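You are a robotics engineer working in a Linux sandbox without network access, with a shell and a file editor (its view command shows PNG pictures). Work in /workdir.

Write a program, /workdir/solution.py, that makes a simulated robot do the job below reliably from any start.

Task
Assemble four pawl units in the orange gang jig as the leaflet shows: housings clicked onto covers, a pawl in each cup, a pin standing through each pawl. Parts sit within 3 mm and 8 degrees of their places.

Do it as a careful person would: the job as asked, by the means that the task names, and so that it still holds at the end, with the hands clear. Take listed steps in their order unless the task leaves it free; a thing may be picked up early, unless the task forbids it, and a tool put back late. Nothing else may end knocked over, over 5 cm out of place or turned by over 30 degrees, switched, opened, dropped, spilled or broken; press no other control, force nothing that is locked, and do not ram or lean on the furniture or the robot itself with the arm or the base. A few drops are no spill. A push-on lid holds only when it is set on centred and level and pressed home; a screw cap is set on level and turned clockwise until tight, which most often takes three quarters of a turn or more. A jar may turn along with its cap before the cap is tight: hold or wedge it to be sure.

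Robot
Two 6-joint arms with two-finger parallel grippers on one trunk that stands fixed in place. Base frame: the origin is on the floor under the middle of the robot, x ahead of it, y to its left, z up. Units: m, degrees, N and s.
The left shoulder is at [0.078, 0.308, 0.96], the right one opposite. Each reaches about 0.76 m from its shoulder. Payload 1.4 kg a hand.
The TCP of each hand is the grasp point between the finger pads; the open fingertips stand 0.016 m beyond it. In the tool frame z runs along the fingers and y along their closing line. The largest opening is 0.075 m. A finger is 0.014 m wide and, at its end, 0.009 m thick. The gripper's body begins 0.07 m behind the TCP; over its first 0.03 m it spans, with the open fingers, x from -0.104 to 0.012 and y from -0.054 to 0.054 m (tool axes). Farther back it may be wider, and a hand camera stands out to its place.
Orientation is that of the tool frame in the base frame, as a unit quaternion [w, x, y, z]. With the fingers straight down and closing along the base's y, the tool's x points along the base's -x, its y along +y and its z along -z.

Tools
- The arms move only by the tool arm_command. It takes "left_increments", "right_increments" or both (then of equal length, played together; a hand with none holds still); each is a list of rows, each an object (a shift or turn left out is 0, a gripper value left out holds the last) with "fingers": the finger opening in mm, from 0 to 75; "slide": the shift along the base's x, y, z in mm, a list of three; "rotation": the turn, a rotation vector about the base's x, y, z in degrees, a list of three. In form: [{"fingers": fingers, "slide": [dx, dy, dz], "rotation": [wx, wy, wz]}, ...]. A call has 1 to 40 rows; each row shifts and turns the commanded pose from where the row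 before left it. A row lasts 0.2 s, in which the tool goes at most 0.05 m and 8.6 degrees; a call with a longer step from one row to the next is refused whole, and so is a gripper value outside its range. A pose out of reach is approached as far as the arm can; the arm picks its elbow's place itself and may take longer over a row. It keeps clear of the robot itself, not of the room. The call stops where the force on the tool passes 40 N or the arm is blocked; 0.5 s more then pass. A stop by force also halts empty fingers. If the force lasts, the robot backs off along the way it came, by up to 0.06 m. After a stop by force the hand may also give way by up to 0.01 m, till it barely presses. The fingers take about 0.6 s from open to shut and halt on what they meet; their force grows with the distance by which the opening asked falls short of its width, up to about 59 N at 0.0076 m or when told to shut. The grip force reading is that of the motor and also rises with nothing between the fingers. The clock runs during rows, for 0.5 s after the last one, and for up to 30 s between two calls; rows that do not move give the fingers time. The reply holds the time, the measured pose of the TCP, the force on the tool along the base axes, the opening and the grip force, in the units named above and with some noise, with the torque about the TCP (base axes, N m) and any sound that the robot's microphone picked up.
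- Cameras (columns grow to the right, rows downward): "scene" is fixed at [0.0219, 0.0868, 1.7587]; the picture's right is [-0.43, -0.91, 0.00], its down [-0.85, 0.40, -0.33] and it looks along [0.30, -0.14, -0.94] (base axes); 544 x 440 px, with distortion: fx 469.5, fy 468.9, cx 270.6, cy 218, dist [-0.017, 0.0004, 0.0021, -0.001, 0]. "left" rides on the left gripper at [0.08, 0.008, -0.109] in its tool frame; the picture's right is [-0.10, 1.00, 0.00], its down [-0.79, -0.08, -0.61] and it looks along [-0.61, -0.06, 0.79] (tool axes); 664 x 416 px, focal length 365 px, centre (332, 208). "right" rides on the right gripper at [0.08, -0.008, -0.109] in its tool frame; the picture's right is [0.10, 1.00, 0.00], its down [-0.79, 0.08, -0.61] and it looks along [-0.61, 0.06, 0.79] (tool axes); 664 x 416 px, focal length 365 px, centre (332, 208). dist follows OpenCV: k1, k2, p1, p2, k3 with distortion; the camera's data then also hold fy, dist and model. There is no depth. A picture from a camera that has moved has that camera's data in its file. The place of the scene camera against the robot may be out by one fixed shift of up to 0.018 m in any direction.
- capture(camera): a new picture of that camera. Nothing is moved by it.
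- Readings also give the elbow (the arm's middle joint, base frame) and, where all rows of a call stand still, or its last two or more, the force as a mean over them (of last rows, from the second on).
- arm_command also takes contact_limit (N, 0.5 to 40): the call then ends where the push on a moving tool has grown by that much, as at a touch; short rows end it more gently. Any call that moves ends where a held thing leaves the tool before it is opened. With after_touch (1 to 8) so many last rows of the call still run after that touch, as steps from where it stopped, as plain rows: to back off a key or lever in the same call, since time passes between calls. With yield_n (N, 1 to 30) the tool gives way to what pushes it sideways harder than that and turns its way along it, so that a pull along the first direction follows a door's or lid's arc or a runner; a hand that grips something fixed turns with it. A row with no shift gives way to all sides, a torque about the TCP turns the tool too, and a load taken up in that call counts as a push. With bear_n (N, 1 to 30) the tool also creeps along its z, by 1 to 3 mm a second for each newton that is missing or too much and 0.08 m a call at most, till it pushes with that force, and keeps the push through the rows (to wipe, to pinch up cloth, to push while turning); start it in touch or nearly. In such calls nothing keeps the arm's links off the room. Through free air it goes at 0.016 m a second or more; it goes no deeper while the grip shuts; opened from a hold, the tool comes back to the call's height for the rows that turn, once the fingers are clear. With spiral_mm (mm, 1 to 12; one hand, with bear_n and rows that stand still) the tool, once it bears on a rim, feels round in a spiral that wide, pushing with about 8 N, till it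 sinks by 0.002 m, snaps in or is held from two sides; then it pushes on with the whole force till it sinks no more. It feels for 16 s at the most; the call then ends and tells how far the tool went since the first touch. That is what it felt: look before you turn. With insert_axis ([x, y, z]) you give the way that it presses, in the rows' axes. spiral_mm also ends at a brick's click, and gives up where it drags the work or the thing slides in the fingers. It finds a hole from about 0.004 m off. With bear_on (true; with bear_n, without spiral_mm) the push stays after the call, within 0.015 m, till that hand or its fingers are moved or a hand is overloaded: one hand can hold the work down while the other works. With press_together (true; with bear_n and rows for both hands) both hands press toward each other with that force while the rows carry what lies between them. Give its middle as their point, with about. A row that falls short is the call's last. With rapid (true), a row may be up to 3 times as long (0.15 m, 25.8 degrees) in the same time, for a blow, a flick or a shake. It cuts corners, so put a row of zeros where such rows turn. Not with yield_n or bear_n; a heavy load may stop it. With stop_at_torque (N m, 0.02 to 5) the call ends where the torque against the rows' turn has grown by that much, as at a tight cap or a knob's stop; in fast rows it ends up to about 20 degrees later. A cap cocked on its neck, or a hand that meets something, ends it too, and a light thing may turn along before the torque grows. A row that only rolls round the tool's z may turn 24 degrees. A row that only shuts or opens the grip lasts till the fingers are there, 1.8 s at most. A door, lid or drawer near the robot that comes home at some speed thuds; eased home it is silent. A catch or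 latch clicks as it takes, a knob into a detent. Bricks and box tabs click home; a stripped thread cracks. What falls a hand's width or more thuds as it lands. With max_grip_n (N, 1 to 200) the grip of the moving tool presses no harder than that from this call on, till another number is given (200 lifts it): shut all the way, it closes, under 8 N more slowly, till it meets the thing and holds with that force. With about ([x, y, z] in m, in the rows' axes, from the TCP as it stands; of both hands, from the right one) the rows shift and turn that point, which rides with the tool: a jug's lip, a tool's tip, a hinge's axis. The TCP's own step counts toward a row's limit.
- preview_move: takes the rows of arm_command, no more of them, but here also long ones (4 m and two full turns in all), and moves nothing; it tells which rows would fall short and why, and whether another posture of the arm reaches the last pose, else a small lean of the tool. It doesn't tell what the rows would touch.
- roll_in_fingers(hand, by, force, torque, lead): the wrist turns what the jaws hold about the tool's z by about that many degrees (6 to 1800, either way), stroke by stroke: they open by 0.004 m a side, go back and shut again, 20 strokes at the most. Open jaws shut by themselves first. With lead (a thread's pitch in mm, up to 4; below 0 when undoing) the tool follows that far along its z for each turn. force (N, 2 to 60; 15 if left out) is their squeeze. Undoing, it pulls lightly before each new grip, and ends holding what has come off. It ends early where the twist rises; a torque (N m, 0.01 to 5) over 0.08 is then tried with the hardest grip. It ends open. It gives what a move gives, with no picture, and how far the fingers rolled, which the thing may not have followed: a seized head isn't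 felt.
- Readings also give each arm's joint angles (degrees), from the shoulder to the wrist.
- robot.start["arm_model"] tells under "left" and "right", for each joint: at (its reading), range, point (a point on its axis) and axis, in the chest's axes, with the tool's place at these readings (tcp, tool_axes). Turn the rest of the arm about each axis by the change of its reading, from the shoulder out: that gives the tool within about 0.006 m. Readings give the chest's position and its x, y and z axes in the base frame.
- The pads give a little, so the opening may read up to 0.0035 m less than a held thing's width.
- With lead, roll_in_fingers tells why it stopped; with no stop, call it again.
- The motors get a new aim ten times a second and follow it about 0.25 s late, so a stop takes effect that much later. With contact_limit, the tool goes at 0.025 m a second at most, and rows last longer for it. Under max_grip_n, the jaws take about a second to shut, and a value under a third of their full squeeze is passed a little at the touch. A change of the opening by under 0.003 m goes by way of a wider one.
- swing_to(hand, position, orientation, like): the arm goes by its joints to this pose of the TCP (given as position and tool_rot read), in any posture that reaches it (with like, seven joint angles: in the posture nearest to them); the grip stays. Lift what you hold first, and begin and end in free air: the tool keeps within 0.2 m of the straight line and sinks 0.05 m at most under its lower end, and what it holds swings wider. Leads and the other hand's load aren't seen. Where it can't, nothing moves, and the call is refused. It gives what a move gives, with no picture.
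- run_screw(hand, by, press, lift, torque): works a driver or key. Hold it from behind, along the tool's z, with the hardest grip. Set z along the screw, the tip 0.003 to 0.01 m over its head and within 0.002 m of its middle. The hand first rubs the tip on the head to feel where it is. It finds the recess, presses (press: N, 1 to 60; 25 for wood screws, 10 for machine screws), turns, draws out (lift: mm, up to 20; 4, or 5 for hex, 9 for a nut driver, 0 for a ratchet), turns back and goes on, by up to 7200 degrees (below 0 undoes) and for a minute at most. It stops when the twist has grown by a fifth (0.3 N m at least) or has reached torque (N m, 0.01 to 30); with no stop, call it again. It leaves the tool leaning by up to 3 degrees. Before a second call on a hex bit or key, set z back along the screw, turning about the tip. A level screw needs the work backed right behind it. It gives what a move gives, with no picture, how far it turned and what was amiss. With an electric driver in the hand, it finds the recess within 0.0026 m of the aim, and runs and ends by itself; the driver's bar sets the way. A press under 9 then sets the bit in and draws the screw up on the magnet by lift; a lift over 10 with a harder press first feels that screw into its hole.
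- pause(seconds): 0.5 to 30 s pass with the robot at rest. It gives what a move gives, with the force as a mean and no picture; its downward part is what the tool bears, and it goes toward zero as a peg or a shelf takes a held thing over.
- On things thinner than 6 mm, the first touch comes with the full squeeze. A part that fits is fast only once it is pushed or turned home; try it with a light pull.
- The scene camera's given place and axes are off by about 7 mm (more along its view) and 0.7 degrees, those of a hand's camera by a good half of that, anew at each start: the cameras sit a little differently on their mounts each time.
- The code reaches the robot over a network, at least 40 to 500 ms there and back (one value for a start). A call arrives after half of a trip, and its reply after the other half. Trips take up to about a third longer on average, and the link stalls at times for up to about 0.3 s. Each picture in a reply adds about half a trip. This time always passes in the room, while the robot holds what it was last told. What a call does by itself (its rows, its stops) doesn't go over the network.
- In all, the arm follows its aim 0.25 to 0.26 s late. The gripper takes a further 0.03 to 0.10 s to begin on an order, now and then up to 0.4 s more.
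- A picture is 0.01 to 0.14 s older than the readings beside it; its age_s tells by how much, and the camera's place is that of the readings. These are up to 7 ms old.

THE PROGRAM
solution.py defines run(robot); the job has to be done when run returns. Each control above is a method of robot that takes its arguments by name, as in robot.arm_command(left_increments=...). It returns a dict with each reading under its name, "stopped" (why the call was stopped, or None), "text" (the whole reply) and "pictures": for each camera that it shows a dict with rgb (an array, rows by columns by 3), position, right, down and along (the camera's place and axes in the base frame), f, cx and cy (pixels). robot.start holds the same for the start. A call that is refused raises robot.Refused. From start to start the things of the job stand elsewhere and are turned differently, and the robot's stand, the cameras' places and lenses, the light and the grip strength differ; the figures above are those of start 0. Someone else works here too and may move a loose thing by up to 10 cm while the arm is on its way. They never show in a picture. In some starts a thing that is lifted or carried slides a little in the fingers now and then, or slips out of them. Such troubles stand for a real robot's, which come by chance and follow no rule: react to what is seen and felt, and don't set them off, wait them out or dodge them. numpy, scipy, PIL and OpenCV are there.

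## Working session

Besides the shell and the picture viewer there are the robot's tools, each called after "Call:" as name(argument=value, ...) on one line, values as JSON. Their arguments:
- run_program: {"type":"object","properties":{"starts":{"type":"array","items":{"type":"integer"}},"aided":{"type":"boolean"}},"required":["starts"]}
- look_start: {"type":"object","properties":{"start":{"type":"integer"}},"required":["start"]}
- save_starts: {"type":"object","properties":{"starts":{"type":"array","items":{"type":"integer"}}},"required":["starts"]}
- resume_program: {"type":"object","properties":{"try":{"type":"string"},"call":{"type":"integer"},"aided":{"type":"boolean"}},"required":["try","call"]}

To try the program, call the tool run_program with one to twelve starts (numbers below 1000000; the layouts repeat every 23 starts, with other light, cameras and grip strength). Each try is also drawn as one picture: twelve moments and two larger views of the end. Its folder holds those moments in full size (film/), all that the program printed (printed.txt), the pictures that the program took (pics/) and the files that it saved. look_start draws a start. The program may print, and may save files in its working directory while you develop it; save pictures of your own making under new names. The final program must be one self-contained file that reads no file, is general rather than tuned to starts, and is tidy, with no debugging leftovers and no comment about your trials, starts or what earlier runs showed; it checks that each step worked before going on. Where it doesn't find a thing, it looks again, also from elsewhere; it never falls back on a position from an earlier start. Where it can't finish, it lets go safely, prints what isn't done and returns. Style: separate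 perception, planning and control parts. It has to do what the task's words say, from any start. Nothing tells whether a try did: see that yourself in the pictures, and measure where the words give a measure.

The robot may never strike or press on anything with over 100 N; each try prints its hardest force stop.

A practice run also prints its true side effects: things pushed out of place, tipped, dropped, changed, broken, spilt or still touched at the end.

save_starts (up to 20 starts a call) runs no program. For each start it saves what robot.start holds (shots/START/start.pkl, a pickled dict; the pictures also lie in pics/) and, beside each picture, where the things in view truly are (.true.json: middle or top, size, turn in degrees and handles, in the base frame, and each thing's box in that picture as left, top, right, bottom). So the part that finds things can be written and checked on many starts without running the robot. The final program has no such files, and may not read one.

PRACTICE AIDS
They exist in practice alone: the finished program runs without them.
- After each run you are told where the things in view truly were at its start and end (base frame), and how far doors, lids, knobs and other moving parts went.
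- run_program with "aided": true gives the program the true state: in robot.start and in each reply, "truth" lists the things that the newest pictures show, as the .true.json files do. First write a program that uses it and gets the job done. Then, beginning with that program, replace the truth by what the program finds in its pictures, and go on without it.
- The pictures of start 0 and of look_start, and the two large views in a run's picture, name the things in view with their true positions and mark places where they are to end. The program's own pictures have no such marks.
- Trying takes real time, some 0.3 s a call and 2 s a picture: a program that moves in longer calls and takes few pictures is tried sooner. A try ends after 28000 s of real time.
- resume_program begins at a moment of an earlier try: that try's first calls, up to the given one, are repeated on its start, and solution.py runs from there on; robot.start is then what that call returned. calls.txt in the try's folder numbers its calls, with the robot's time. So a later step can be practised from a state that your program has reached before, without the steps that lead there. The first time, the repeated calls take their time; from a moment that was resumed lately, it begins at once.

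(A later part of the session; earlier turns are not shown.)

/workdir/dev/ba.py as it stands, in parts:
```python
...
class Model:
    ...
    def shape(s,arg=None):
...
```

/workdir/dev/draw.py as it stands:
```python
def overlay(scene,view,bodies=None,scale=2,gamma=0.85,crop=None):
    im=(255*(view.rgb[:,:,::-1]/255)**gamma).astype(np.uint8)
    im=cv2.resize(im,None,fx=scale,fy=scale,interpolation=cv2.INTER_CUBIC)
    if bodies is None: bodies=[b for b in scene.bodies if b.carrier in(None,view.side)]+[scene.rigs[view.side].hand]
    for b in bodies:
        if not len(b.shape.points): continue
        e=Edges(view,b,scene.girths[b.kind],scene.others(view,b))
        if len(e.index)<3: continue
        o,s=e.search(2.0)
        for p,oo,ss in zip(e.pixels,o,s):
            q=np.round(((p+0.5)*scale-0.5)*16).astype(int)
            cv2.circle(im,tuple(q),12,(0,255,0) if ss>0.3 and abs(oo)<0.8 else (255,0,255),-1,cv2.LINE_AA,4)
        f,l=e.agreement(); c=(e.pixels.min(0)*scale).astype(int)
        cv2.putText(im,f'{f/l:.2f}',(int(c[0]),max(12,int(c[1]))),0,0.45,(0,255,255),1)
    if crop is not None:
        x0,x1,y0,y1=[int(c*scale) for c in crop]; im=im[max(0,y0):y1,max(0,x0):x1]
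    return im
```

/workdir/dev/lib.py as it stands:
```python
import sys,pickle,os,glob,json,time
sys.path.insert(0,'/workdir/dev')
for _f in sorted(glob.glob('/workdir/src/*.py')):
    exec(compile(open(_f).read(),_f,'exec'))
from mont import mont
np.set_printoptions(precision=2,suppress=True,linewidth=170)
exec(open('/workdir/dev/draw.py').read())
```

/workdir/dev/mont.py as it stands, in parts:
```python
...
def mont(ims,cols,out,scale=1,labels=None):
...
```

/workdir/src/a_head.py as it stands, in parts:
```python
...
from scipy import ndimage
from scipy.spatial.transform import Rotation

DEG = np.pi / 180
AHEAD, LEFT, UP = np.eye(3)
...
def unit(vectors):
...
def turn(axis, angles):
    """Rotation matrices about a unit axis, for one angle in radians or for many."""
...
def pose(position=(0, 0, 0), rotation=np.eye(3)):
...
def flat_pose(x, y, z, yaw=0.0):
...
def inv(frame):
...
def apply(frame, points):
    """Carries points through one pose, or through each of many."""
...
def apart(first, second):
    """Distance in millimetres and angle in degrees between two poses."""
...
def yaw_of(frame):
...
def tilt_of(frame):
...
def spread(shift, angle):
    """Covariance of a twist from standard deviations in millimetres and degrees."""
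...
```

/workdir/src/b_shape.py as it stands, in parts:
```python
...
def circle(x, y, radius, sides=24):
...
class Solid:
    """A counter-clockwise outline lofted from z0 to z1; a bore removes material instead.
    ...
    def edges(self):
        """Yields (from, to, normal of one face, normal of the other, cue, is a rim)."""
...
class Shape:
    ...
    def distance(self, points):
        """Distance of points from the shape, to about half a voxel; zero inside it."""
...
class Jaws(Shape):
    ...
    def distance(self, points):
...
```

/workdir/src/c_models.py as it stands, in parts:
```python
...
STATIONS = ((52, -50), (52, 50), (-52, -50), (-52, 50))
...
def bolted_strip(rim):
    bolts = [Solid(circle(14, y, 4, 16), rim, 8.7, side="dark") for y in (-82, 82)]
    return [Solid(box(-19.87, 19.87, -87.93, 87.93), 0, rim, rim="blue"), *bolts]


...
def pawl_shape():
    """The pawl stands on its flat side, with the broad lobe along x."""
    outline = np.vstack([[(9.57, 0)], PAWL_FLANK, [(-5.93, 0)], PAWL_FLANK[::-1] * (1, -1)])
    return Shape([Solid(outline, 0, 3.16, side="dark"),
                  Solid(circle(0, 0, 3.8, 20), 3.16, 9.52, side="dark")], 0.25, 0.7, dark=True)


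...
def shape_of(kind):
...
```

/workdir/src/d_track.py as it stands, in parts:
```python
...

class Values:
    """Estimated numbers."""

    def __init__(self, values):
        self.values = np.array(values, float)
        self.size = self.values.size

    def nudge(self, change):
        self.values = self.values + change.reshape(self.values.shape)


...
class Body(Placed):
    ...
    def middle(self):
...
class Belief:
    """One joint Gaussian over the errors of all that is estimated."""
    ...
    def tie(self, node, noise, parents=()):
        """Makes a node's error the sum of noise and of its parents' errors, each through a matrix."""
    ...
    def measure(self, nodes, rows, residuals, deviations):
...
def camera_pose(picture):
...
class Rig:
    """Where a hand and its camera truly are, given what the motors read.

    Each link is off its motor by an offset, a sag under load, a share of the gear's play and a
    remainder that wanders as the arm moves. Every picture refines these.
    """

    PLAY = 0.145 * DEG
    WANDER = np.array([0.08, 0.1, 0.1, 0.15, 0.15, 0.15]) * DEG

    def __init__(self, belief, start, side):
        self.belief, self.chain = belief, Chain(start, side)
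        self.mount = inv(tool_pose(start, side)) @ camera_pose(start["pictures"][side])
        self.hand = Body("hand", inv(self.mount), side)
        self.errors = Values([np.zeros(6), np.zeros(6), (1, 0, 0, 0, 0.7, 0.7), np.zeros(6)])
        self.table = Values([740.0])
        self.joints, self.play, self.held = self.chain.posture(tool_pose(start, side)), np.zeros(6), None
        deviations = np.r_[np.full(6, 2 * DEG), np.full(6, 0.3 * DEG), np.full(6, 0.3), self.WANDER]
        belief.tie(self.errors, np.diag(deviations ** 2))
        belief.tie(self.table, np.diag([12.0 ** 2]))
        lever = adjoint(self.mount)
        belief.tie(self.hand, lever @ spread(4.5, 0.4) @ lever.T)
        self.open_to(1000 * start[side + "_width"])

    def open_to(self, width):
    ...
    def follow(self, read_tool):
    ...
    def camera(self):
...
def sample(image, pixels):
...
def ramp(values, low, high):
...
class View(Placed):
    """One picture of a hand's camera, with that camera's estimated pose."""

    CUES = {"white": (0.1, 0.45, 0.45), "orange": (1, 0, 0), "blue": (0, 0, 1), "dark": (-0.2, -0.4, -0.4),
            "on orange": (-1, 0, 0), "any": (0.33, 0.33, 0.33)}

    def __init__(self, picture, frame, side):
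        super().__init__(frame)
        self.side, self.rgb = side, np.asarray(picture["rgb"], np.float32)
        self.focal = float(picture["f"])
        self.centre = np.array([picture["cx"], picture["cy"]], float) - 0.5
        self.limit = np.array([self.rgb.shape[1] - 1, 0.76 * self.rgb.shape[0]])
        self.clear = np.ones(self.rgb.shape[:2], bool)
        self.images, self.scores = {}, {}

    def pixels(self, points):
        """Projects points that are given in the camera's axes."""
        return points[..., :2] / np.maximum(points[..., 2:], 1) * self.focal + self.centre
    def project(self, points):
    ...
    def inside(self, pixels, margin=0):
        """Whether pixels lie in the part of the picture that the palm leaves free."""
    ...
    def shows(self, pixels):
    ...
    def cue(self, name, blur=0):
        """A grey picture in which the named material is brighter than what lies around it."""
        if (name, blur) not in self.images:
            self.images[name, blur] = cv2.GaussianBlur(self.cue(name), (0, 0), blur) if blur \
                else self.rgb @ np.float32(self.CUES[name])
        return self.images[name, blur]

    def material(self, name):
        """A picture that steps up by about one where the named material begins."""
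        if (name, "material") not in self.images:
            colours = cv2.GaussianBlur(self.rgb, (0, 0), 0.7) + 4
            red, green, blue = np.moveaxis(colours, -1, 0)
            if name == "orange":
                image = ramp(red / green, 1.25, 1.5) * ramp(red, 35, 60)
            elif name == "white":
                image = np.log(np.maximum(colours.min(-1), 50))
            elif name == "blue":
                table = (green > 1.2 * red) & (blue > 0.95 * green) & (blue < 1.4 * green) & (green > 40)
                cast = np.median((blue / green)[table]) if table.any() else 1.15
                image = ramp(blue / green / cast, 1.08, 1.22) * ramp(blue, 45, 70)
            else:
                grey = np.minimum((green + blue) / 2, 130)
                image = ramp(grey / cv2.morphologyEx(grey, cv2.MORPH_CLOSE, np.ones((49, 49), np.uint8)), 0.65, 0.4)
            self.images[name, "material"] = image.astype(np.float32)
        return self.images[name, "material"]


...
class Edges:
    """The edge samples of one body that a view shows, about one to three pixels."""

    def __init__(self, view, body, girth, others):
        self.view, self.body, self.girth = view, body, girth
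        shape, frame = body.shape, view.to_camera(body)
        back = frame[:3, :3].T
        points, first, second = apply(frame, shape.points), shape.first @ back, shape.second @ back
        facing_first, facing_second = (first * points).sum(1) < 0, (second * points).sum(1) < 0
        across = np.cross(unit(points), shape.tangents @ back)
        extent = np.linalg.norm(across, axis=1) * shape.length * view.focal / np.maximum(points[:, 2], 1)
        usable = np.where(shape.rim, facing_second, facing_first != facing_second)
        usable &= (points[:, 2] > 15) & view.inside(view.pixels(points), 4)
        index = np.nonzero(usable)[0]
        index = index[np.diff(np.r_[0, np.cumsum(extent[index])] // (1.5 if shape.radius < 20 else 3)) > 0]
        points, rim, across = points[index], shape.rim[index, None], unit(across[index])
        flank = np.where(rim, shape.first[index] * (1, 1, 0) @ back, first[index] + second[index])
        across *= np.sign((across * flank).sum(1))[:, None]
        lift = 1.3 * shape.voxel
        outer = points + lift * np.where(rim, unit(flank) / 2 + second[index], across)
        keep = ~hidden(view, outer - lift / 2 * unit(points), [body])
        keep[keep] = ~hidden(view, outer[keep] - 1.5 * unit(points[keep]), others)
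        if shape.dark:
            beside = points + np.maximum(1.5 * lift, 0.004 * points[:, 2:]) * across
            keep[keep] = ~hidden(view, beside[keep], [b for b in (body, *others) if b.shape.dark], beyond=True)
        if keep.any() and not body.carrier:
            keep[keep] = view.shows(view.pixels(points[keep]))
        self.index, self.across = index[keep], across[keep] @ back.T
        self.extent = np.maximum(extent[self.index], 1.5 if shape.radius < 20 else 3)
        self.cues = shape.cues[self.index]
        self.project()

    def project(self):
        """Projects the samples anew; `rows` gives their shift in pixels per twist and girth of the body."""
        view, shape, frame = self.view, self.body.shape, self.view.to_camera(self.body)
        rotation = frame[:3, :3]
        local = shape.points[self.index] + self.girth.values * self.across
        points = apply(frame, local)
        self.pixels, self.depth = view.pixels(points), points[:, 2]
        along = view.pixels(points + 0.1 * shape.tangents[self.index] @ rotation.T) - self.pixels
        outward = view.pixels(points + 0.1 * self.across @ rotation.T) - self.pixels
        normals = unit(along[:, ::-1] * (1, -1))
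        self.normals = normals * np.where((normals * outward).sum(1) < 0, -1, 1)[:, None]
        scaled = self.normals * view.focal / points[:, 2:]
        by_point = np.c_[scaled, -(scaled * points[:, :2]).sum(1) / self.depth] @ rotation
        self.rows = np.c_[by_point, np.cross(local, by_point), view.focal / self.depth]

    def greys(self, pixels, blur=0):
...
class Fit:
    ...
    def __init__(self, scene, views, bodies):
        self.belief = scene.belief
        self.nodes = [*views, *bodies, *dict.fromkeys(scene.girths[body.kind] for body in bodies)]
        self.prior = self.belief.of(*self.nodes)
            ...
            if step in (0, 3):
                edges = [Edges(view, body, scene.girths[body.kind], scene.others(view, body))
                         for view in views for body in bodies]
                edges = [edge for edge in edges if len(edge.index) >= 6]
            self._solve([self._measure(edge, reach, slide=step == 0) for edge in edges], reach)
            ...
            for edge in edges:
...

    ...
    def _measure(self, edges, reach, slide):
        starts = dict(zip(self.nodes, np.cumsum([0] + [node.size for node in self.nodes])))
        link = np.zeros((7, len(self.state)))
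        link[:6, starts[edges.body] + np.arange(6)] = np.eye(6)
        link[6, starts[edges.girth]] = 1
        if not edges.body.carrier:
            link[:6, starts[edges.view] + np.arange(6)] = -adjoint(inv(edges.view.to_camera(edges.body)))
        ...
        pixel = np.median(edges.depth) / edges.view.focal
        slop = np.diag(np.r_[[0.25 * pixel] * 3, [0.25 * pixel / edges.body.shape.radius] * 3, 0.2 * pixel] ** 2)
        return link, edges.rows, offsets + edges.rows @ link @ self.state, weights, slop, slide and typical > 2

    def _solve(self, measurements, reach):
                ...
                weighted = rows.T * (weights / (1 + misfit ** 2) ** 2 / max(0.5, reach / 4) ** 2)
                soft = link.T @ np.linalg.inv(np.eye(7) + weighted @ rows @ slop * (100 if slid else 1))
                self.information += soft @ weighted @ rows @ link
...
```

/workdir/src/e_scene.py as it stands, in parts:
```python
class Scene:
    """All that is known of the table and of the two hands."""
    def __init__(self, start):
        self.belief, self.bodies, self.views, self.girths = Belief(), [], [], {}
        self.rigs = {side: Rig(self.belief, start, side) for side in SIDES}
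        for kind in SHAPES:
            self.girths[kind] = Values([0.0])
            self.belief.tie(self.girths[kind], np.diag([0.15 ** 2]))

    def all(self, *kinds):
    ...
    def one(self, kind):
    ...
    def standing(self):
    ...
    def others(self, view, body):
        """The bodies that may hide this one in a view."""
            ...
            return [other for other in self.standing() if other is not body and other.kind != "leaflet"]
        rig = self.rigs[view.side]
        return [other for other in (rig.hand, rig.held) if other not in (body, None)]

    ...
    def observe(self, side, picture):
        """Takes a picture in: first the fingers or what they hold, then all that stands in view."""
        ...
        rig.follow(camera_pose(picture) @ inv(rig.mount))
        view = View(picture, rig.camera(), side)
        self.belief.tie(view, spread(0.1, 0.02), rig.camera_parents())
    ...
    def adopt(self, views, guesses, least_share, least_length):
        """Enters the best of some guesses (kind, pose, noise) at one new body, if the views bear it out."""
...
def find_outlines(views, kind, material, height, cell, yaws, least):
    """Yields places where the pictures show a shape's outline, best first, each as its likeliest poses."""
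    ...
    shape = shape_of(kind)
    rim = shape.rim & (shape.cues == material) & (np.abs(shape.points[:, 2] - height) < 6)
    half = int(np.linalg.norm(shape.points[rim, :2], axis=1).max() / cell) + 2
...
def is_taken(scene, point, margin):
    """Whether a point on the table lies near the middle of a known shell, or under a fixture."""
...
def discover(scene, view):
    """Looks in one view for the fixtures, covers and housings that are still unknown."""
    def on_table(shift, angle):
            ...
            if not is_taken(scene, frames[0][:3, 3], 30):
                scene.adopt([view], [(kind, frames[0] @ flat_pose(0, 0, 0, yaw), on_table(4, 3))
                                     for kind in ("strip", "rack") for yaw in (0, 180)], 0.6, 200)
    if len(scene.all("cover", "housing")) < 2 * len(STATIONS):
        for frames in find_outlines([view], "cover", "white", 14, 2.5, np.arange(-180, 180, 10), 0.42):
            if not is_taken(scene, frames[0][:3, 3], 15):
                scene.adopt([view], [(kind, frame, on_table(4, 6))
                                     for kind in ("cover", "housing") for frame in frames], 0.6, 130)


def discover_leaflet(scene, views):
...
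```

View /workdir/tmp/a.png

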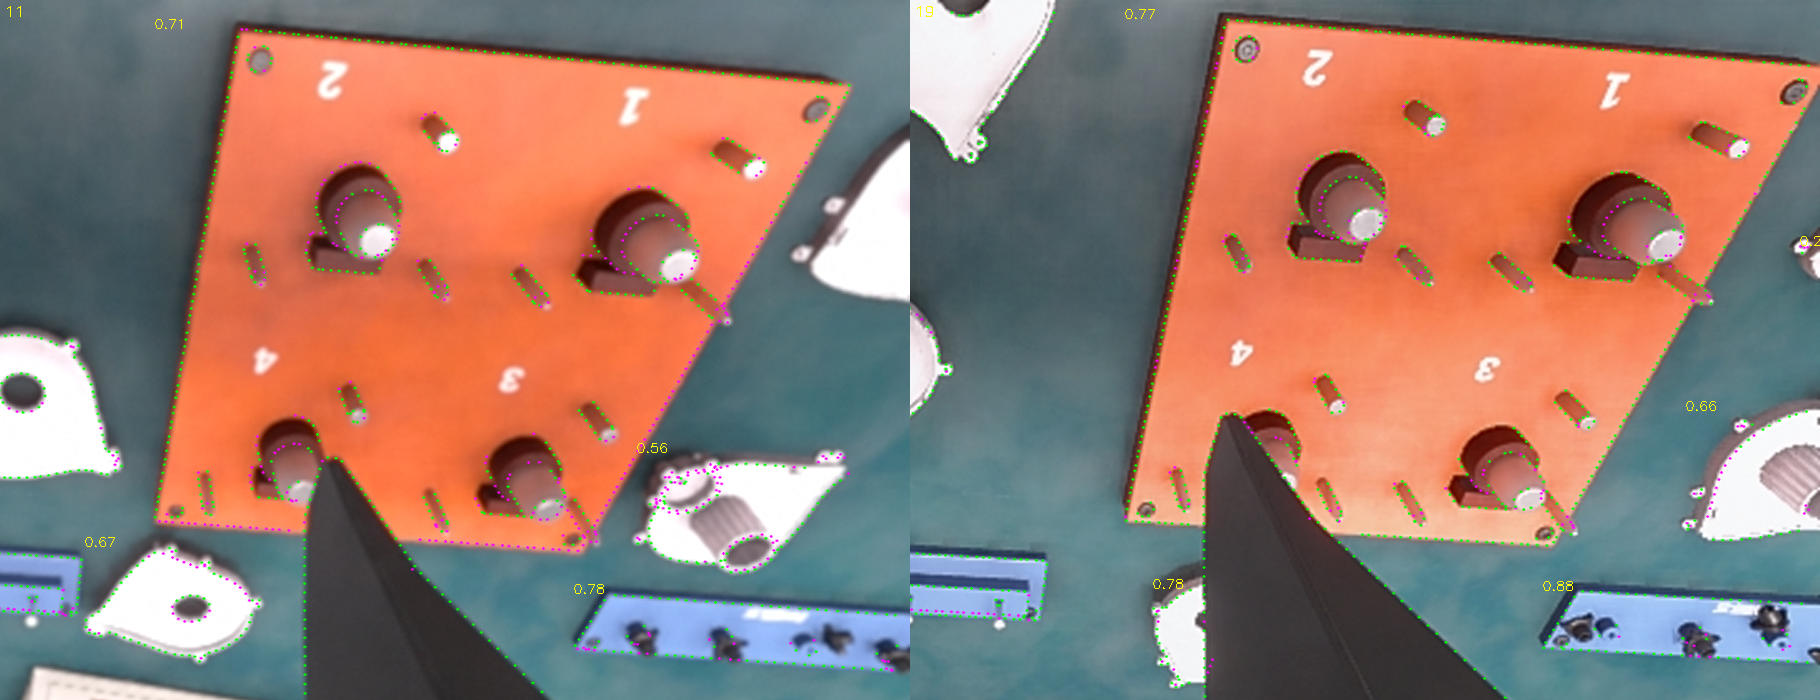

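```bash
cd /workdir && python3 - <<'E'
s=open('/workdir/src/d_track.py').read()
def rep(a,b):
    global s
    assert a in s,a
    s=s.replace(a,b)
rep('''    Each link is off its motor by an offset, a sag under load, a share of the gear's play and a
    remainder that wanders as the arm moves. Every picture refines these.
''','''    Each link is off its motor by an offset, a sag under load, a share of the gear's play and a
    remainder that wanders as the arm moves. Every picture refines these, and also the `bloom`:
    by how many pixels this camera shows each kind of edge too far out.
''')
rep("self.table = Values([740.0])","self.table, self.bloom = Values([740.0]), Values(np.zeros(len(CUES)))")
rep("        belief.tie(self.table, np.diag([12.0 ** 2]))\n","        belief.tie(self.table, np.diag([12.0 ** 2]))\n        belief.tie(self.bloom, 0.35 ** 2 * np.eye(len(CUES)))\n")
rep('''    CUES = {"white": (0.1, 0.45, 0.45), "orange": (1, 0, 0), "blue": (0, 0, 1), "dark": (-0.2, -0.4, -0.4),
            "on orange": (-1, 0, 0), "any": (0.33, 0.33, 0.33)}

    def __init__(self, picture, frame, side):
        super().__init__(frame)
        self.side, self.rgb = side, np.asarray(picture["rgb"], np.float32)
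''','''    def __init__(self, picture, rig):
        super().__init__(rig.camera())
        self.rig, self.rgb = rig, np.asarray(picture["rgb"], np.float32)
''')
rep("self.CUES[name]","CUES[name]")
rep('''class Values:''','''# Weights of red, green and blue that make each kind of edge fall off toward its outside.
CUES = {"white": (0.1, 0.45, 0.45), "orange": (1, 0, 0), "blue": (0, 0, 1), "dark": (-0.2, -0.4, -0.4),
        "on orange": (-1, 0, 0), "any": (0.33, 0.33, 0.33)}


class Values:''')
rep('''    def __init__(self, view, body, girth, others):
        self.view, self.body, self.girth = view, body, girth
''','''    def __init__(self, view, body, others):
        self.view, self.body = view, body
''')
rep("per twist and girth of the body.","per twist of the body and bloom.")
rep("local = shape.points[self.index] + self.girth.values * self.across","local = shape.points[self.index]")
rep('''        self.rows = np.c_[by_point, np.cross(local, by_point), view.focal / self.depth]
''','''        self.rows = np.c_[by_point, np.cross(local, by_point), self.cues[:, None] == np.array(list(CUES))]
        self.pixels += (self.rows[:, 6:] @ view.rig.bloom.values)[:, None] * self.normals
''')
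rep("*dict.fromkeys(scene.girths[body.kind] for body in bodies)]","*dict.fromkeys(view.rig.bloom for view in views)]")
rep('''                edges = [Edges(view, body, scene.girths[body.kind], scene.others(view, body))
                         for view in views for body in bodies]
''','''                edges = [Edges(view, body, scene.others(view, body)) for view in views for body in bodies]
''')
rep('''        link = np.zeros((7, len(self.state)))
        link[:6, starts[edges.body] + np.arange(6)] = np.eye(6)
        link[6, starts[edges.girth]] = 1
''','''        link = np.zeros((6 + len(CUES), len(self.state)))
        link[:6, starts[edges.body] + np.arange(6)] = np.eye(6)
        link[6:, starts[edges.view.rig.bloom] + np.arange(len(CUES))] = np.eye(len(CUES))
''')
rep('''        slop = np.diag(np.r_[[0.25 * pixel] * 3, [0.25 * pixel / edges.body.shape.radius] * 3, 0.2 * pixel] ** 2)
''','''        slop = np.diag(np.r_[[pixel] * 3, [pixel / edges.body.shape.radius] * 3, np.ones(len(CUES))] ** 2) / 16
''')
rep("np.eye(7) + weighted","np.eye(len(link)) + weighted")
open('/workdir/src/d_track.py','w').write(s)
s=open('/workdir/src/e_scene.py').read()
rep('''        self.belief, self.bodies, self.views, self.girths = Belief(), [], [], {}
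''','''        self.belief, self.bodies, self.views = Belief(), [], []
''')
rep('''        for kind in SHAPES:
            self.girths[kind] = Values([0.0])
            self.belief.tie(self.girths[kind], np.diag([0.15 ** 2]))
''','')
rep('''        rig = self.rigs[view.side]
        return [other for other in (rig.hand, rig.held) if''','''        return [other for other in (view.rig.hand, view.rig.held) if''')
rep("View(picture, rig.camera(), side)","View(picture, rig)")
rep('''                scene.adopt([view], [(kind, frames[0] @ flat_pose(0, 0, 0, yaw), on_table(4, 3))
                                     for kind in ("strip", "rack") for yaw in (0, 180)], 0.6, 200)''','''                scene.adopt([view], [(kind, frames[0], on_table(4, 3)) for kind in ("strip", "rack")
                                     if not scene.one(kind)], 0.6, 200)''')
rep('''        for frames in find_outlines([view], "cover", "white", 14, 2.5, np.arange(-180, 180, 10), 0.42):
            if not is_taken(scene, frames[0][:3, 3], 15):
                scene.adopt([view], [(kind, frame, on_table(4, 6))
                                     for kind in ("cover", "housing") for frame in frames], 0.6, 130)
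''','''        for like, height, least in (("cover", 17, 0.55), ("housing", 9, 0.3)):
            for frames in find_outlines([view], like, "white", height, 2.5, np.arange(-180, 180, 10), least):
                if not is_taken(scene, frames[0][:3, 3], 15):
                    scene.adopt([view], [(kind, frame, on_table(4, 6))
                                         for kind in ("cover", "housing") for frame in frames], 0.65, 130)
''')
rep("- height) < 6)","- height) < 7)")
open('/workdir/src/e_scene.py','w').write(s)
s=open('/workdir/dev/draw.py').read()
rep("[b for b in scene.bodies if b.carrier in(None,view.side)]+[scene.rigs[view.side].hand]","[b for b in scene.standing() if b.kind!='leaflet']+[view.rig.held or view.rig.hand]")
rep("scene.girths[b.kind],","")
open('/workdir/dev/draw.py','w').write(s)
E
cat > tmp/w3.py <<'E'
exec(open('dev/lib.py').read())
def truth(s):
    T={}
    for f in glob.glob(f'shots/{s}/pics/*.true.json'):
        for t in json.load(open(f))['things']: T[tuple(t['centre'])]=t
    return list(T.values())
ims=[];lab=[]
for s in map(int,sys.argv[1:]):
    st=pickle.load(open(f'shots/{s}/start.pkl','rb'))
    sc=Scene(st); t=time.time()
    for side in SIDES:
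        v=sc.observe(side,st['pictures'][side]); discover(sc,v)
        ims.append(overlay(sc,v,scale=1)[:330]); lab.append(s)
    discover_leaflet(sc,sc.views); out=[]; T=truth(s)
    for b in sc.bodies:
        c=[x for x in T if b.kind in x['name']]
        if not c: out.append(b.kind); continue
        x=min(c,key=lambda x:np.linalg.norm(np.array(x['centre'][:2])*1000-b.middle[:2]))
        d=np.linalg.norm(np.array(x['centre'][:2])*1000-b.middle[:2]); a=(yaw_of(b.pose)-x['yaw']-90*(b.kind=='leaflet')+180)%360-180
        out.append(f"{b.kind[:2]}:{d:.0f}/{a:.0f}")
    print(s,round(time.time()-t,1),*out,flush=True)
if len(ims)<=12: mont(ims,3,'tmp/a.png',1,labels=lab)
E
export OMP_NUM_THREADS=1; python3 tmp/w3.py $(seq 0 11) > tmp/o1 & python3 tmp/w3.py $(seq 12 24) > tmp/o2; wait; cat tmp/o1 tmp/o2
```

```text
0 12.4 ho:9/-1 ho:10/-1 ho:9/-0 ho:9/-1 co:3/-2 co:5/-1
1 9.9 ho:7/-1 jig rack co:15/-2 co:15/-1 ho:9/-1
2 9.8 ho:18/-3 jig rack co:10/-2 ho:18/-2 le:25/-3
3 10.8 jig rack strip co:3/0 ho:5/-1 ho:6/0 co:3/0 co:4/-0 leaflet
4 12.3 ho:10/-1 ho:7/-1 ho:11/-2 jig rack co:2/-1 co:4/-1 ho:9/-1
5 11.7 ho:8/2 ho:13/2 ho:7/2 jig rack co:5/3 co:6/3
6 11.3 ho:10/-0 ho:4/-1 jig rack co:3/-1 co:6/-1 co:4/-0 co:4/-1 le:6/-1
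7 12.4 ho:5/-1 ho:6/-1 ho:6/-1 ho:6/-1 jig rack co:3/-1 co:6/-1 leaflet
8 11.2 ho:34/4 ho:28/5 ho:22/4 rack co:7/1 co:10/1 le:8/2
9 11.8 co:4/-4 ho:7/-2 jig co:10/-2 co:14/-2 ho:7/-2 leaflet
10 11.7 ho:9/-2 ho:7/-2 ho:9/-1 jig rack co:5/-2 co:7/-1 co:13/-2 co:7/-1 leaflet
11 10.7 jig rack co:8/-1 ho:11/-0 ho:10/-0 strip co:7/-0 co:7/-1 co:9/-0 leaflet
12 12.5 ho:18/3 ho:13/3 ho:24/4 ho:21/4 co:29/4 co:31/5
13 10.3 ho:6/3 ho:9/3 ho:2/3 co:8/1 co:9/1 co:8/1
14 11.4 jig co:8/-1 ho:7/-1 ho:4/-0 ho:5/-1 rack co:10/-0 co:7/-1 leaflet
15 11.5 ho:14/4 ho:15/4 jig rack co:26/4 co:17/4 co:31/4 ho:8/3 leaflet
16 11.4 ho:6/-1 ho:7/-1 ho:4/-1 ho:8/-1 jig rack co:7/-1 co:3/-1 leaflet
17 11.9 jig co:12/-2 ho:13/-2 ho:12/-1 ho:7/-2 rack co:11/-1 leaflet
18 10.6 ho:18/1 jig rack co:10/-2 co:6/-2 co:8/-2
19 12.9 jig co:6/2 co:9/2 co:9/2 ho:13/2 ho:8/2 ho:6/2 rack co:12/2 leaflet
20 11.5 ho:3/-1 ho:4/-0 jig rack co:10/-2 co:9/-2 co:7/-2
21 12.7 ho:5/0 ho:6/-0 ho:6/-0 ho:6/-0 jig rack co:9/1 co:8/1
22 11.8 co:11/1 ho:7/0 ho:10/1 ho:9/0 jig rack co:13/1 co:15/1 le:19/3
23 10.0 ho:10/-1 ho:11/-1 ho:10/-0 jig rack co:9/-0 co:9/0 leaflet
24 8.4 ho:3/-1 jig rack co:12/-2 co:12/-2 ho:7/-2
```

```bash
cd /workdir && cat > src/f_small.py <<'E'


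def dark_spots(scene, views, centre, reach):
    """Points around `centre` that look dark in every view that shows them, darkest first."""
    points = np.stack(np.meshgrid(*(centre[k] + np.arange(-reach, reach, 2.0) for k in (0, 1)),
                                  (4, 8, 12, 16, 20), indexing="ij"), -1)
    points = points.reshape(len(points), -1, 3)
    votes, count = 0, 0
    for view in views:
        pixels = view.project(points)
        seen = view.shows(pixels)
        votes = votes + seen * np.log(sample(cv2.GaussianBlur(view.material("dark"), (0, 0), 3), pixels) + 0.05)
        count = count + seen
    darkness = np.exp(votes / np.maximum(count, 1)) * (count >= 2)
    points, darkness = points[darkness > 0.5], darkness[darkness > 0.5]
    for body in scene.standing():
        local = apply(inv(body.pose), points)
        if body.kind in ("strip", "rack"):
            darkness[np.linalg.norm(np.abs(local[:, :2]) - BOLT, axis=1) + 0.3 * np.abs(local[:, 2] - 8) < 5] = 0
        else:
            darkness[body.shape.distance(local) < (12 if body.kind == "cover" else 5)] = 0
    while darkness.any():
        spot = points[darkness.argmax()]
        darkness[np.linalg.norm(points - spot, axis=1) < 11] = 0
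        yield spot


def tangent_planes(view, spot):
    """Outward normals of the planes through the camera that touch the dark blob at a spot."""
    centre, radius = view.project(spot), 14 * view.focal / apply(inv(view.pose), spot)[2]
    rows, columns = np.indices(view.clear.shape)
    near = np.hypot(columns - centre[0], rows - centre[1]) < radius
    labels = ndimage.label(near & view.clear & (view.material("dark") > 0.5))[0]
    label = view.shows(centre) and labels[int(centre[1]), int(centre[0])]
    if not label:
        return np.zeros((0, 3))
    blob, directions = np.argwhere(labels == label)[:, ::-1], circle(0, 0, 1)
    touches = blob[(blob @ directions.T).argmax(0)] + 0.5 * directions
    normals = np.c_[directions, -((touches - view.centre) * directions).sum(1) / view.focal]
    return unit(normals[view.shows(touches + 2 * directions)]) @ view.pose[:3, :3].T


@functools.cache
def all_rotations():
    heights = np.linspace(1, -1, 330)
    leans = turn(UP, 2.39996 * np.arange(330)) @ turn(LEFT, np.arccos(heights))
    return (leans[:, None] @ turn(UP, np.arange(0, 360, 10) * DEG)).reshape(-1, 3, 3)


def pawl_poses(views, spot, count=7):
    """The distinct poses of a pawl whose silhouettes best fill the dark blobs at a spot."""
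    planes = [tangent_planes(view, spot) for view in views]
    if sum(len(normals) > 10 for normals in planes) < 2:
        return []
    normals = np.vstack(planes)
    levels = np.concatenate([own @ (view.pose[:3, 3] - spot) for own, view in zip(planes, views)])
    rotations, corners = all_rotations(), shape_of("pawl").corners
    corners = corners[ConvexHull(corners).vertices]
    gaps = levels - functools.reduce(np.maximum, (rotations @ corner @ normals.T for corner in corners))
    rows, weights = np.c_[normals, np.ones(len(normals))], np.ones_like(gaps)
    for _ in range(3):
        normal_matrix = (weights @ (rows[:, :, None] * rows[:, None]).reshape(-1, 16)).reshape(-1, 4, 4)
        shifts = np.linalg.solve(normal_matrix + np.diag([0.01, 0.01, 0.01, 10]), ((weights * gaps) @ rows)[..., None])
        weights = 1 / (1 + (gaps - shifts[..., 0] @ rows.T) ** 2 / 0.5)
    merit, frames = weights.mean(1), []
    while len(frames) < count and merit.max() > 0.55:
        best = merit.argmax()
        frames.append(pose(spot + shifts[best, :3, 0], rotations[best]))
        merit[(rotations * rotations[best]).sum((1, 2)) > 1 + 2 * np.cos(30 * DEG)] = 0
    return frames


def discover_pawls(scene, views, centre, reach):
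    """Enters the unknown pawls that some close views show around a point."""
    found = []
    for spot in itertools.islice(dark_spots(scene, views, centre, reach), 10):
        if len(scene.all("pawl")) < len(STATIONS):
            pawl = scene.adopt(views, [("pawl", frame, spread(1, 7)) for frame in pawl_poses(views, spot)], 0.6, 100)
            if pawl:
                settle_flat(scene, pawl)
                found.append(pawl)
    return found


def settle_flat(scene, body):
    """Takes a body that looks nearly level to be level, and one that is nearly on the table to be on it."""
    if tilt_of(body.pose) < 9:
        up = body.pose[2, :3]
        scene.belief.measure([body], np.eye(6)[3:5], np.cross(UP, up)[:2], np.full(2, DEG))
        if abs(body.pose[2, 3]) < 2:
            scene.belief.measure([body], np.r_[up, 0, 0, 0][None], -body.pose[2:3, 3], [0.15])
E
python3 - <<'E'
s=open('/workdir/src/c_models.py').read()
s=s.replace("bolts = [Solid(circle(14, y, 4, 16), rim, 8.7, side=\"dark\") for y in (-82, 82)]","bolts = [Solid(circle(BOLT[0], y, 4, 16), rim, 8.7, side=\"dark\") for y in (-BOLT[1], BOLT[1])]")
s=s.replace("CUP = (","BOLT = (14, 82)\nCUP = (")
open('/workdir/src/c_models.py','w').write(s)
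s=open('/workdir/src/a_head.py').read()
s=s.replace("from scipy.spatial.transform","from scipy.spatial import ConvexHull\nfrom scipy.spatial.transform")
open('/workdir/src/a_head.py','w').write(s)
s=open('/workdir/src/f_small.py').read()
s=s.replace("np.linalg.norm(np.abs(local[:, :2]) - BOLT, axis=1) + 0.3 * np.abs(local[:, 2] - 8) < 5","np.hypot(local[:, 0] - BOLT[0], np.abs(local[:, 1]) - BOLT[1]) < 5")
open('/workdir/src/f_small.py','w').write(s)
E
cat > tmp/w5.py <<'E'
exec(open('dev/lib.py').read())
L=pickle.load(open('dev/data1.pkl','rb')); st=pickle.load(open('shots/0/start.pkl','rb'))
sc=Scene(st)
for i in range(0,37):
    l=L[i]; t=time.time(); r=sc.rigs[l['side']]; r.open_to(1000*l['read'][l['side']+'_width']); r.follow(camera_pose(l['pic'])@inv(r.mount)); pre=r.camera()
    v=sc.observe(l['side'],l['pic']); t1=time.time()-t
    if i in(0,3,14,20,30,31): discover(sc,v)
    print(i,f'{t1:.1f}',np.round(apart(pre,v.pose),2),' '.join(f'{b.kind[:2]}{x[0]:.2f}' for b,x in v.scores.items() if x[1]))
pickle.dump(sc,open('tmp/sc.pkl','wb'))
for b in sc.bodies: print(b.kind,b.middle,yaw_of(b.pose))
print(r.errors.values/DEG,r.errors.values[2],r.table.values,r.bloom.values)
E
python3 tmp/w5.py
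cat > tmp/w6.py <<'E'
exec(open('dev/lib.py').read())
sc=pickle.load(open('tmp/sc.pkl','rb')); V=sc.views[-7:]; V=[V[i] for i in eval(sys.argv[1])]
t=time.time(); P=discover_pawls(sc,V,sc.one('strip').middle,130); print(time.time()-t)
ims=[]
for p in sorted(P,key=lambda p:p.middle[1]):
    print(p.middle,yaw_of(p.pose),tilt_of(p.pose),np.degrees(np.arctan2(p.pose[1,0],p.pose[0,0])),V[-1].scores[p],np.sqrt(np.diag(sc.belief.of(p))))
    for v in sc.views[-7:]:
        c=v.project(p.middle); ims.append(overlay(sc,v,[p],5,0.6,(c[0]-28,c[0]+28,c[1]-28,c[1]+28)) if v.inside(c) else np.zeros((9,9,3),np.uint8))
mont(ims,7,'tmp/a.png')
E
python3 tmp/w6.py "[0,2,4,6]"
```

```text
0 0.1 [12.06  2.73] ha0.90 ji0.89 ra0.91 co0.92 co0.92 ho0.74
1 0.3 [4.64 1.04] ha0.90 ji0.86 ra0.95 co0.77 co0.86 ho0.75
2 0.3 [1.4  1.11] ha0.90 ji0.85 ra0.96 co0.81 co0.71
3 0.3 [2.29 0.36] ha0.89 ji0.82 co0.77 co0.64
4 0.3 [2.62 0.39] ha0.87 ji0.81 ra0.86 co0.69
5 0.4 [3.63 0.4 ] ha0.89 ji0.79 ra0.83 co0.83 co0.76
6 0.4 [1.54 0.2 ] ha0.89 ji0.70 ra0.91 co0.84 co0.67 ho0.56
7 0.4 [1.64 0.2 ] ha0.87 ji0.82 ra0.96 co0.88 co0.86 ho0.84
8 0.3 [2.77 0.39] ha0.88 ji0.86 ra0.78 co0.95 ho0.77
9 0.3 [1.28 0.32] ha0.89 ji0.80 ra0.91 ho0.75
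10 0.3 [1.7  0.39] ha0.89 ji0.82 ho0.71
11 0.3 [1.29 0.24] ha0.90 ji0.80 ra0.99 ho0.65
12 0.2 [1.06 0.2 ] ha0.84 ji0.85
13 0.2 [1.04 0.14] ha0.68 ji0.82 co0.80
14 0.2 [3.32 0.39] ha0.79 ho0.73 ho0.92
15 0.2 [2.36 0.52] ha0.89 ji0.61 ho0.74 ho0.91
16 0.2 [1.41 0.2 ] ha0.81 ji0.85 ho0.90 ho0.92
17 0.3 [1.96 0.33] ha0.86 ji0.76 ho0.77 ho0.86
18 0.2 [2.37 0.67] ha0.85 ho0.80 ho0.75
19 0.1 [2.48 0.53] ha0.86 ho0.77 ho0.94
20 0.2 [3.05 0.46] ha0.89 ho0.83 ho0.91
21 0.1 [3.05 0.48] ha0.82 ho0.88 ho0.92
22 0.1 [0.78 0.37] ha0.78 ho0.91 ho0.91
23 0.1 [1.11 0.37] ha0.77 ho0.90
24 0.2 [0.93 0.26] ha0.76 ho0.84 ho0.93
25 0.2 [2.34 0.47] ha0.78 ho0.80 ho0.82
26 0.2 [1.06 0.18] ha0.85 ji0.88 ho0.79 ho0.89
27 0.1 [0.34 0.33] ha0.71 ho0.84 ho0.95
28 0.2 [2.57 0.76] ha0.49 ji0.54 ho0.66
29 0.2 [0.55 0.18] ha0.47 ji0.72 co0.47 ho0.78
30 0.2 [3.51 0.47] ha0.84 ji0.79 ho0.83 st0.84
31 0.2 [2.88 0.16] ha0.91 ho0.94 st0.86
32 0.2 [1.65 0.25] ha0.90 ho0.89 st0.77
33 0.2 [3.08 0.34] ha0.92 st0.81
34 0.2 [1.74 0.24] ha0.93 st0.70
35 0.2 [1.72 0.13] ha0.92 st0.79
36 0.2 [0.91 0.2 ] ha0.92 st0.72
jig [377.32 -31.56  26.01] -0.22047050995205444
rack [ 530.2  -250.97    7.99] -0.0930355791444543
cover [ 434.25 -225.66   14.92] 178.56831375709575
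cover [ 325.68 -240.6    14.99] 127.32449900518196
housing [435.98 140.34  16.3 ] 18.634059570211537
housing [400.11 277.13  16.67] -90.66436892961383
strip [532.92 187.89   9.33] -0.15437893943586917
[[ 0.46  0.27 -0.61  1.7   0.99  1.26]
 [ 0.   -0.01  0.28  0.42  0.56  0.01]
 [50.55  1.14 -7.6  -2.6  26.09 37.  ]
 [-0.01 -0.03 -0.07 -0.08 -0.01 -0.01]] [ 0.88  0.02 -0.13 -0.05  0.46  0.65] [738.38] [0.09 0.1  0.04 0.05 0.05 0.09]
10.10378909111023
[532.24 142.99  11.42] -4.778880989335851 107.78720313188687 13.272657039216652 (np.float64(0.8854607465601251), np.float64(462.3754352702397)) [3.4  1.05 5.65 0.01 0.02 0.01]
```

View /workdir/tmp/a.png

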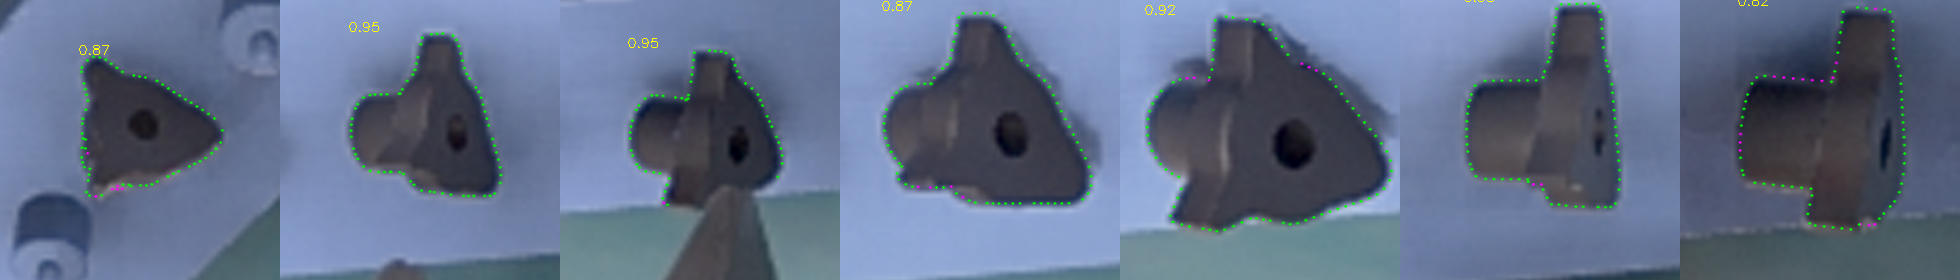

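```bash
cd /workdir && cat > tmp/w7.py <<'E'
exec(open('dev/lib.py').read())
sc=pickle.load(open('tmp/sc.pkl','rb')); V=sc.views[-7:]; V=[V[i] for i in eval(sys.argv[1])]
ims=[]
for v in V: ims+= [(255*(v.rgb[:320,:,::-1]/255)**0.7).astype(np.uint8),(v.material('dark')*255*(0.5+0.5*v.clear)).astype(np.uint8)[:320]]
for spot in itertools.islice(dark_spots(sc,V,sc.one('strip').middle,130),10):
    F=pawl_poses(V,spot); print(spot,[len(tangent_planes(v,spot)) for v in V],len(F))
    for i,v in enumerate(V): cv2.circle(ims[2*i],tuple(v.project(spot).astype(int)),2,(0,0,255),-1)
mont(ims,4,'tmp/a.png',0.75)
E
python3 tmp/w7.py "[0,2,4,6]"
```

```text
[514.92 119.89  12.  ] [0, 24, 15, 24] 0
[532.92 141.89   8.  ] [24, 22, 24, 24] 7
[530.92 209.89  20.  ] [24, 24, 24, 24] 7
[466.92  79.89  16.  ] [24, 10, 0, 0] 0
[522.92 245.89  12.  ] [24, 24, 24, 0] 6
[456.92  89.89  20.  ] [24, 10, 0, 0] 0
[538.92 209.89  12.  ] [24, 24, 24, 24] 7
[520.92 109.89   4.  ] [0, 24, 15, 24] 6
[506.92 121.89  20.  ] [0, 24, 0, 24] 0
[532.92 121.89   8.  ] [24, 24, 24, 24] 0
```

View /workdir/tmp/a.png

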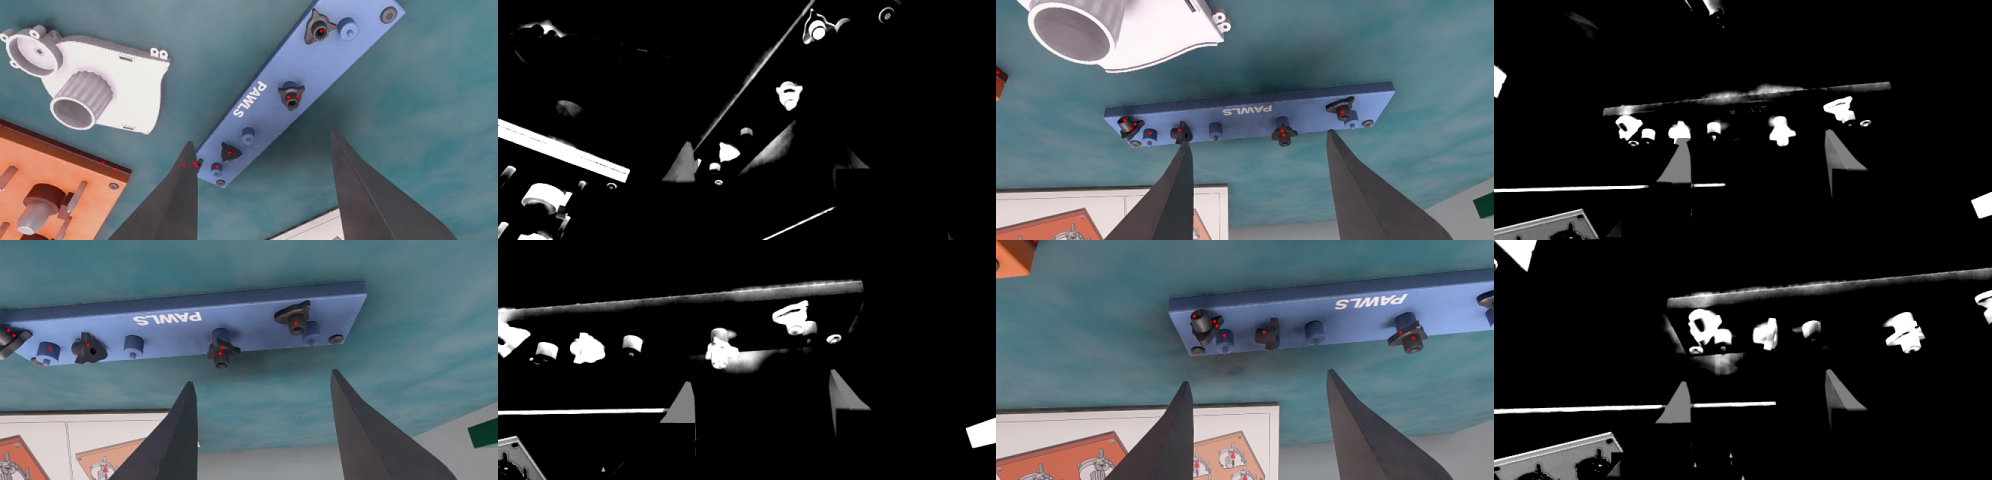

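```bash
cd /workdir && python3 - <<'E'
s=open('/workdir/src/d_track.py').read()
def rep(a,b):
    global s
    assert a in s,a
    s=s.replace(a,b)
rep('''                grey = np.minimum((green + blue) / 2, 130)
                image = ramp(grey / cv2.morphologyEx(grey, cv2.MORPH_CLOSE, np.ones((49, 49), np.uint8)), 0.65, 0.4)
''','''                image = ramp(red / blue, 0.66, 0.86) * ramp(red / blue, 1.9, 1.6) * ramp(blue, 130, 90)
''')
rep('''"on orange": (-1, 0, 0),''','''"grey": (0.5, 0, -1), "on orange": (-1, 0, 0),''')
open('/workdir/src/d_track.py','w').write(s)
s=open('/workdir/src/c_models.py').read()
rep('''Solid(outline, 0, 3.16, side="dark")''','''Solid(outline, 0, 3.16, side="grey")''')
rep('''3.16, 9.52, side="dark")''','''3.16, 9.52, side="grey")''')
open('/workdir/src/c_models.py','w').write(s)
E
sed -i 's/material("dark")/material("grey")/' src/f_small.py; sed -i "s/material('dark')/material('grey')/" tmp/w7.py
python3 tmp/w5.py | tail -3; python3 tmp/w7.py "[0,2,4,6]"; cp tmp/a.png tmp/b.png; python3 tmp/w6.py "[0,2,4,6]"
```

```text
 [ 0.   -0.01  0.28  0.42  0.56  0.01]
 [50.56  1.11 -7.58 -2.58 26.11 37.  ]
 [-0.01 -0.03 -0.07 -0.08 -0.01 -0.01]] [ 0.88  0.02 -0.13 -0.05  0.46  0.65] [738.38] [0.09 0.1  0.05 0.05 0.   0.05 0.09]
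[518.92 243.89  12.  ] [24, 24, 24, 0] 7
[532.92 207.89  20.  ] [24, 24, 24, 24] 7
[514.92 117.89  16.  ] [0, 24, 13, 24] 7
[528.92 247.89   4.  ] [24, 24, 24, 12] 7
[530.92 139.89  12.  ] [24, 20, 24, 24] 7
[520.92 109.89   8.  ] [0, 0, 13, 24] 7
[438.92 123.89  16.  ] [24, 24, 0, 0] 7
[540.92 209.89  12.  ] [24, 24, 24, 24] 7
[442.92 181.89  16.  ] [24, 16, 0, 0] 0
[502.92 119.89  20.  ] [0, 24, 0, 24] 7
8.750892400741577
[528.35 139.93  10.53] -113.46634525320817 107.03278171162052 167.3773237863419 (np.float64(0.7447821436258936), np.float64(405.3238309713614)) [0.37 2.1  3.25 0.01 0.01 0.01]
[533.53 205.41  20.01] -50.38693952772735 0.2801227605354253 -50.38687670668227 (np.float64(0.9373392600552425), np.float64(521.4515397483168)) [2.41 2.92 0.16 0.01 0.01 0.01]
[520.79 240.91  12.01] -88.08007585695799 0.25710693702999604 -88.0799096049995 (np.float64(0.9573733453228949), np.float64(387.5881355640371)) [3.59 0.67 0.2  0.01 0.01 0.01]
[520.8  240.93  12.  ] -87.99364784207815 0.26033861021363414 -87.99339172809461 (np.float64(0.94726769628122), np.float64(459.29662139883726)) [3.59 0.68 0.2  0.01 0.01 0.01]
```

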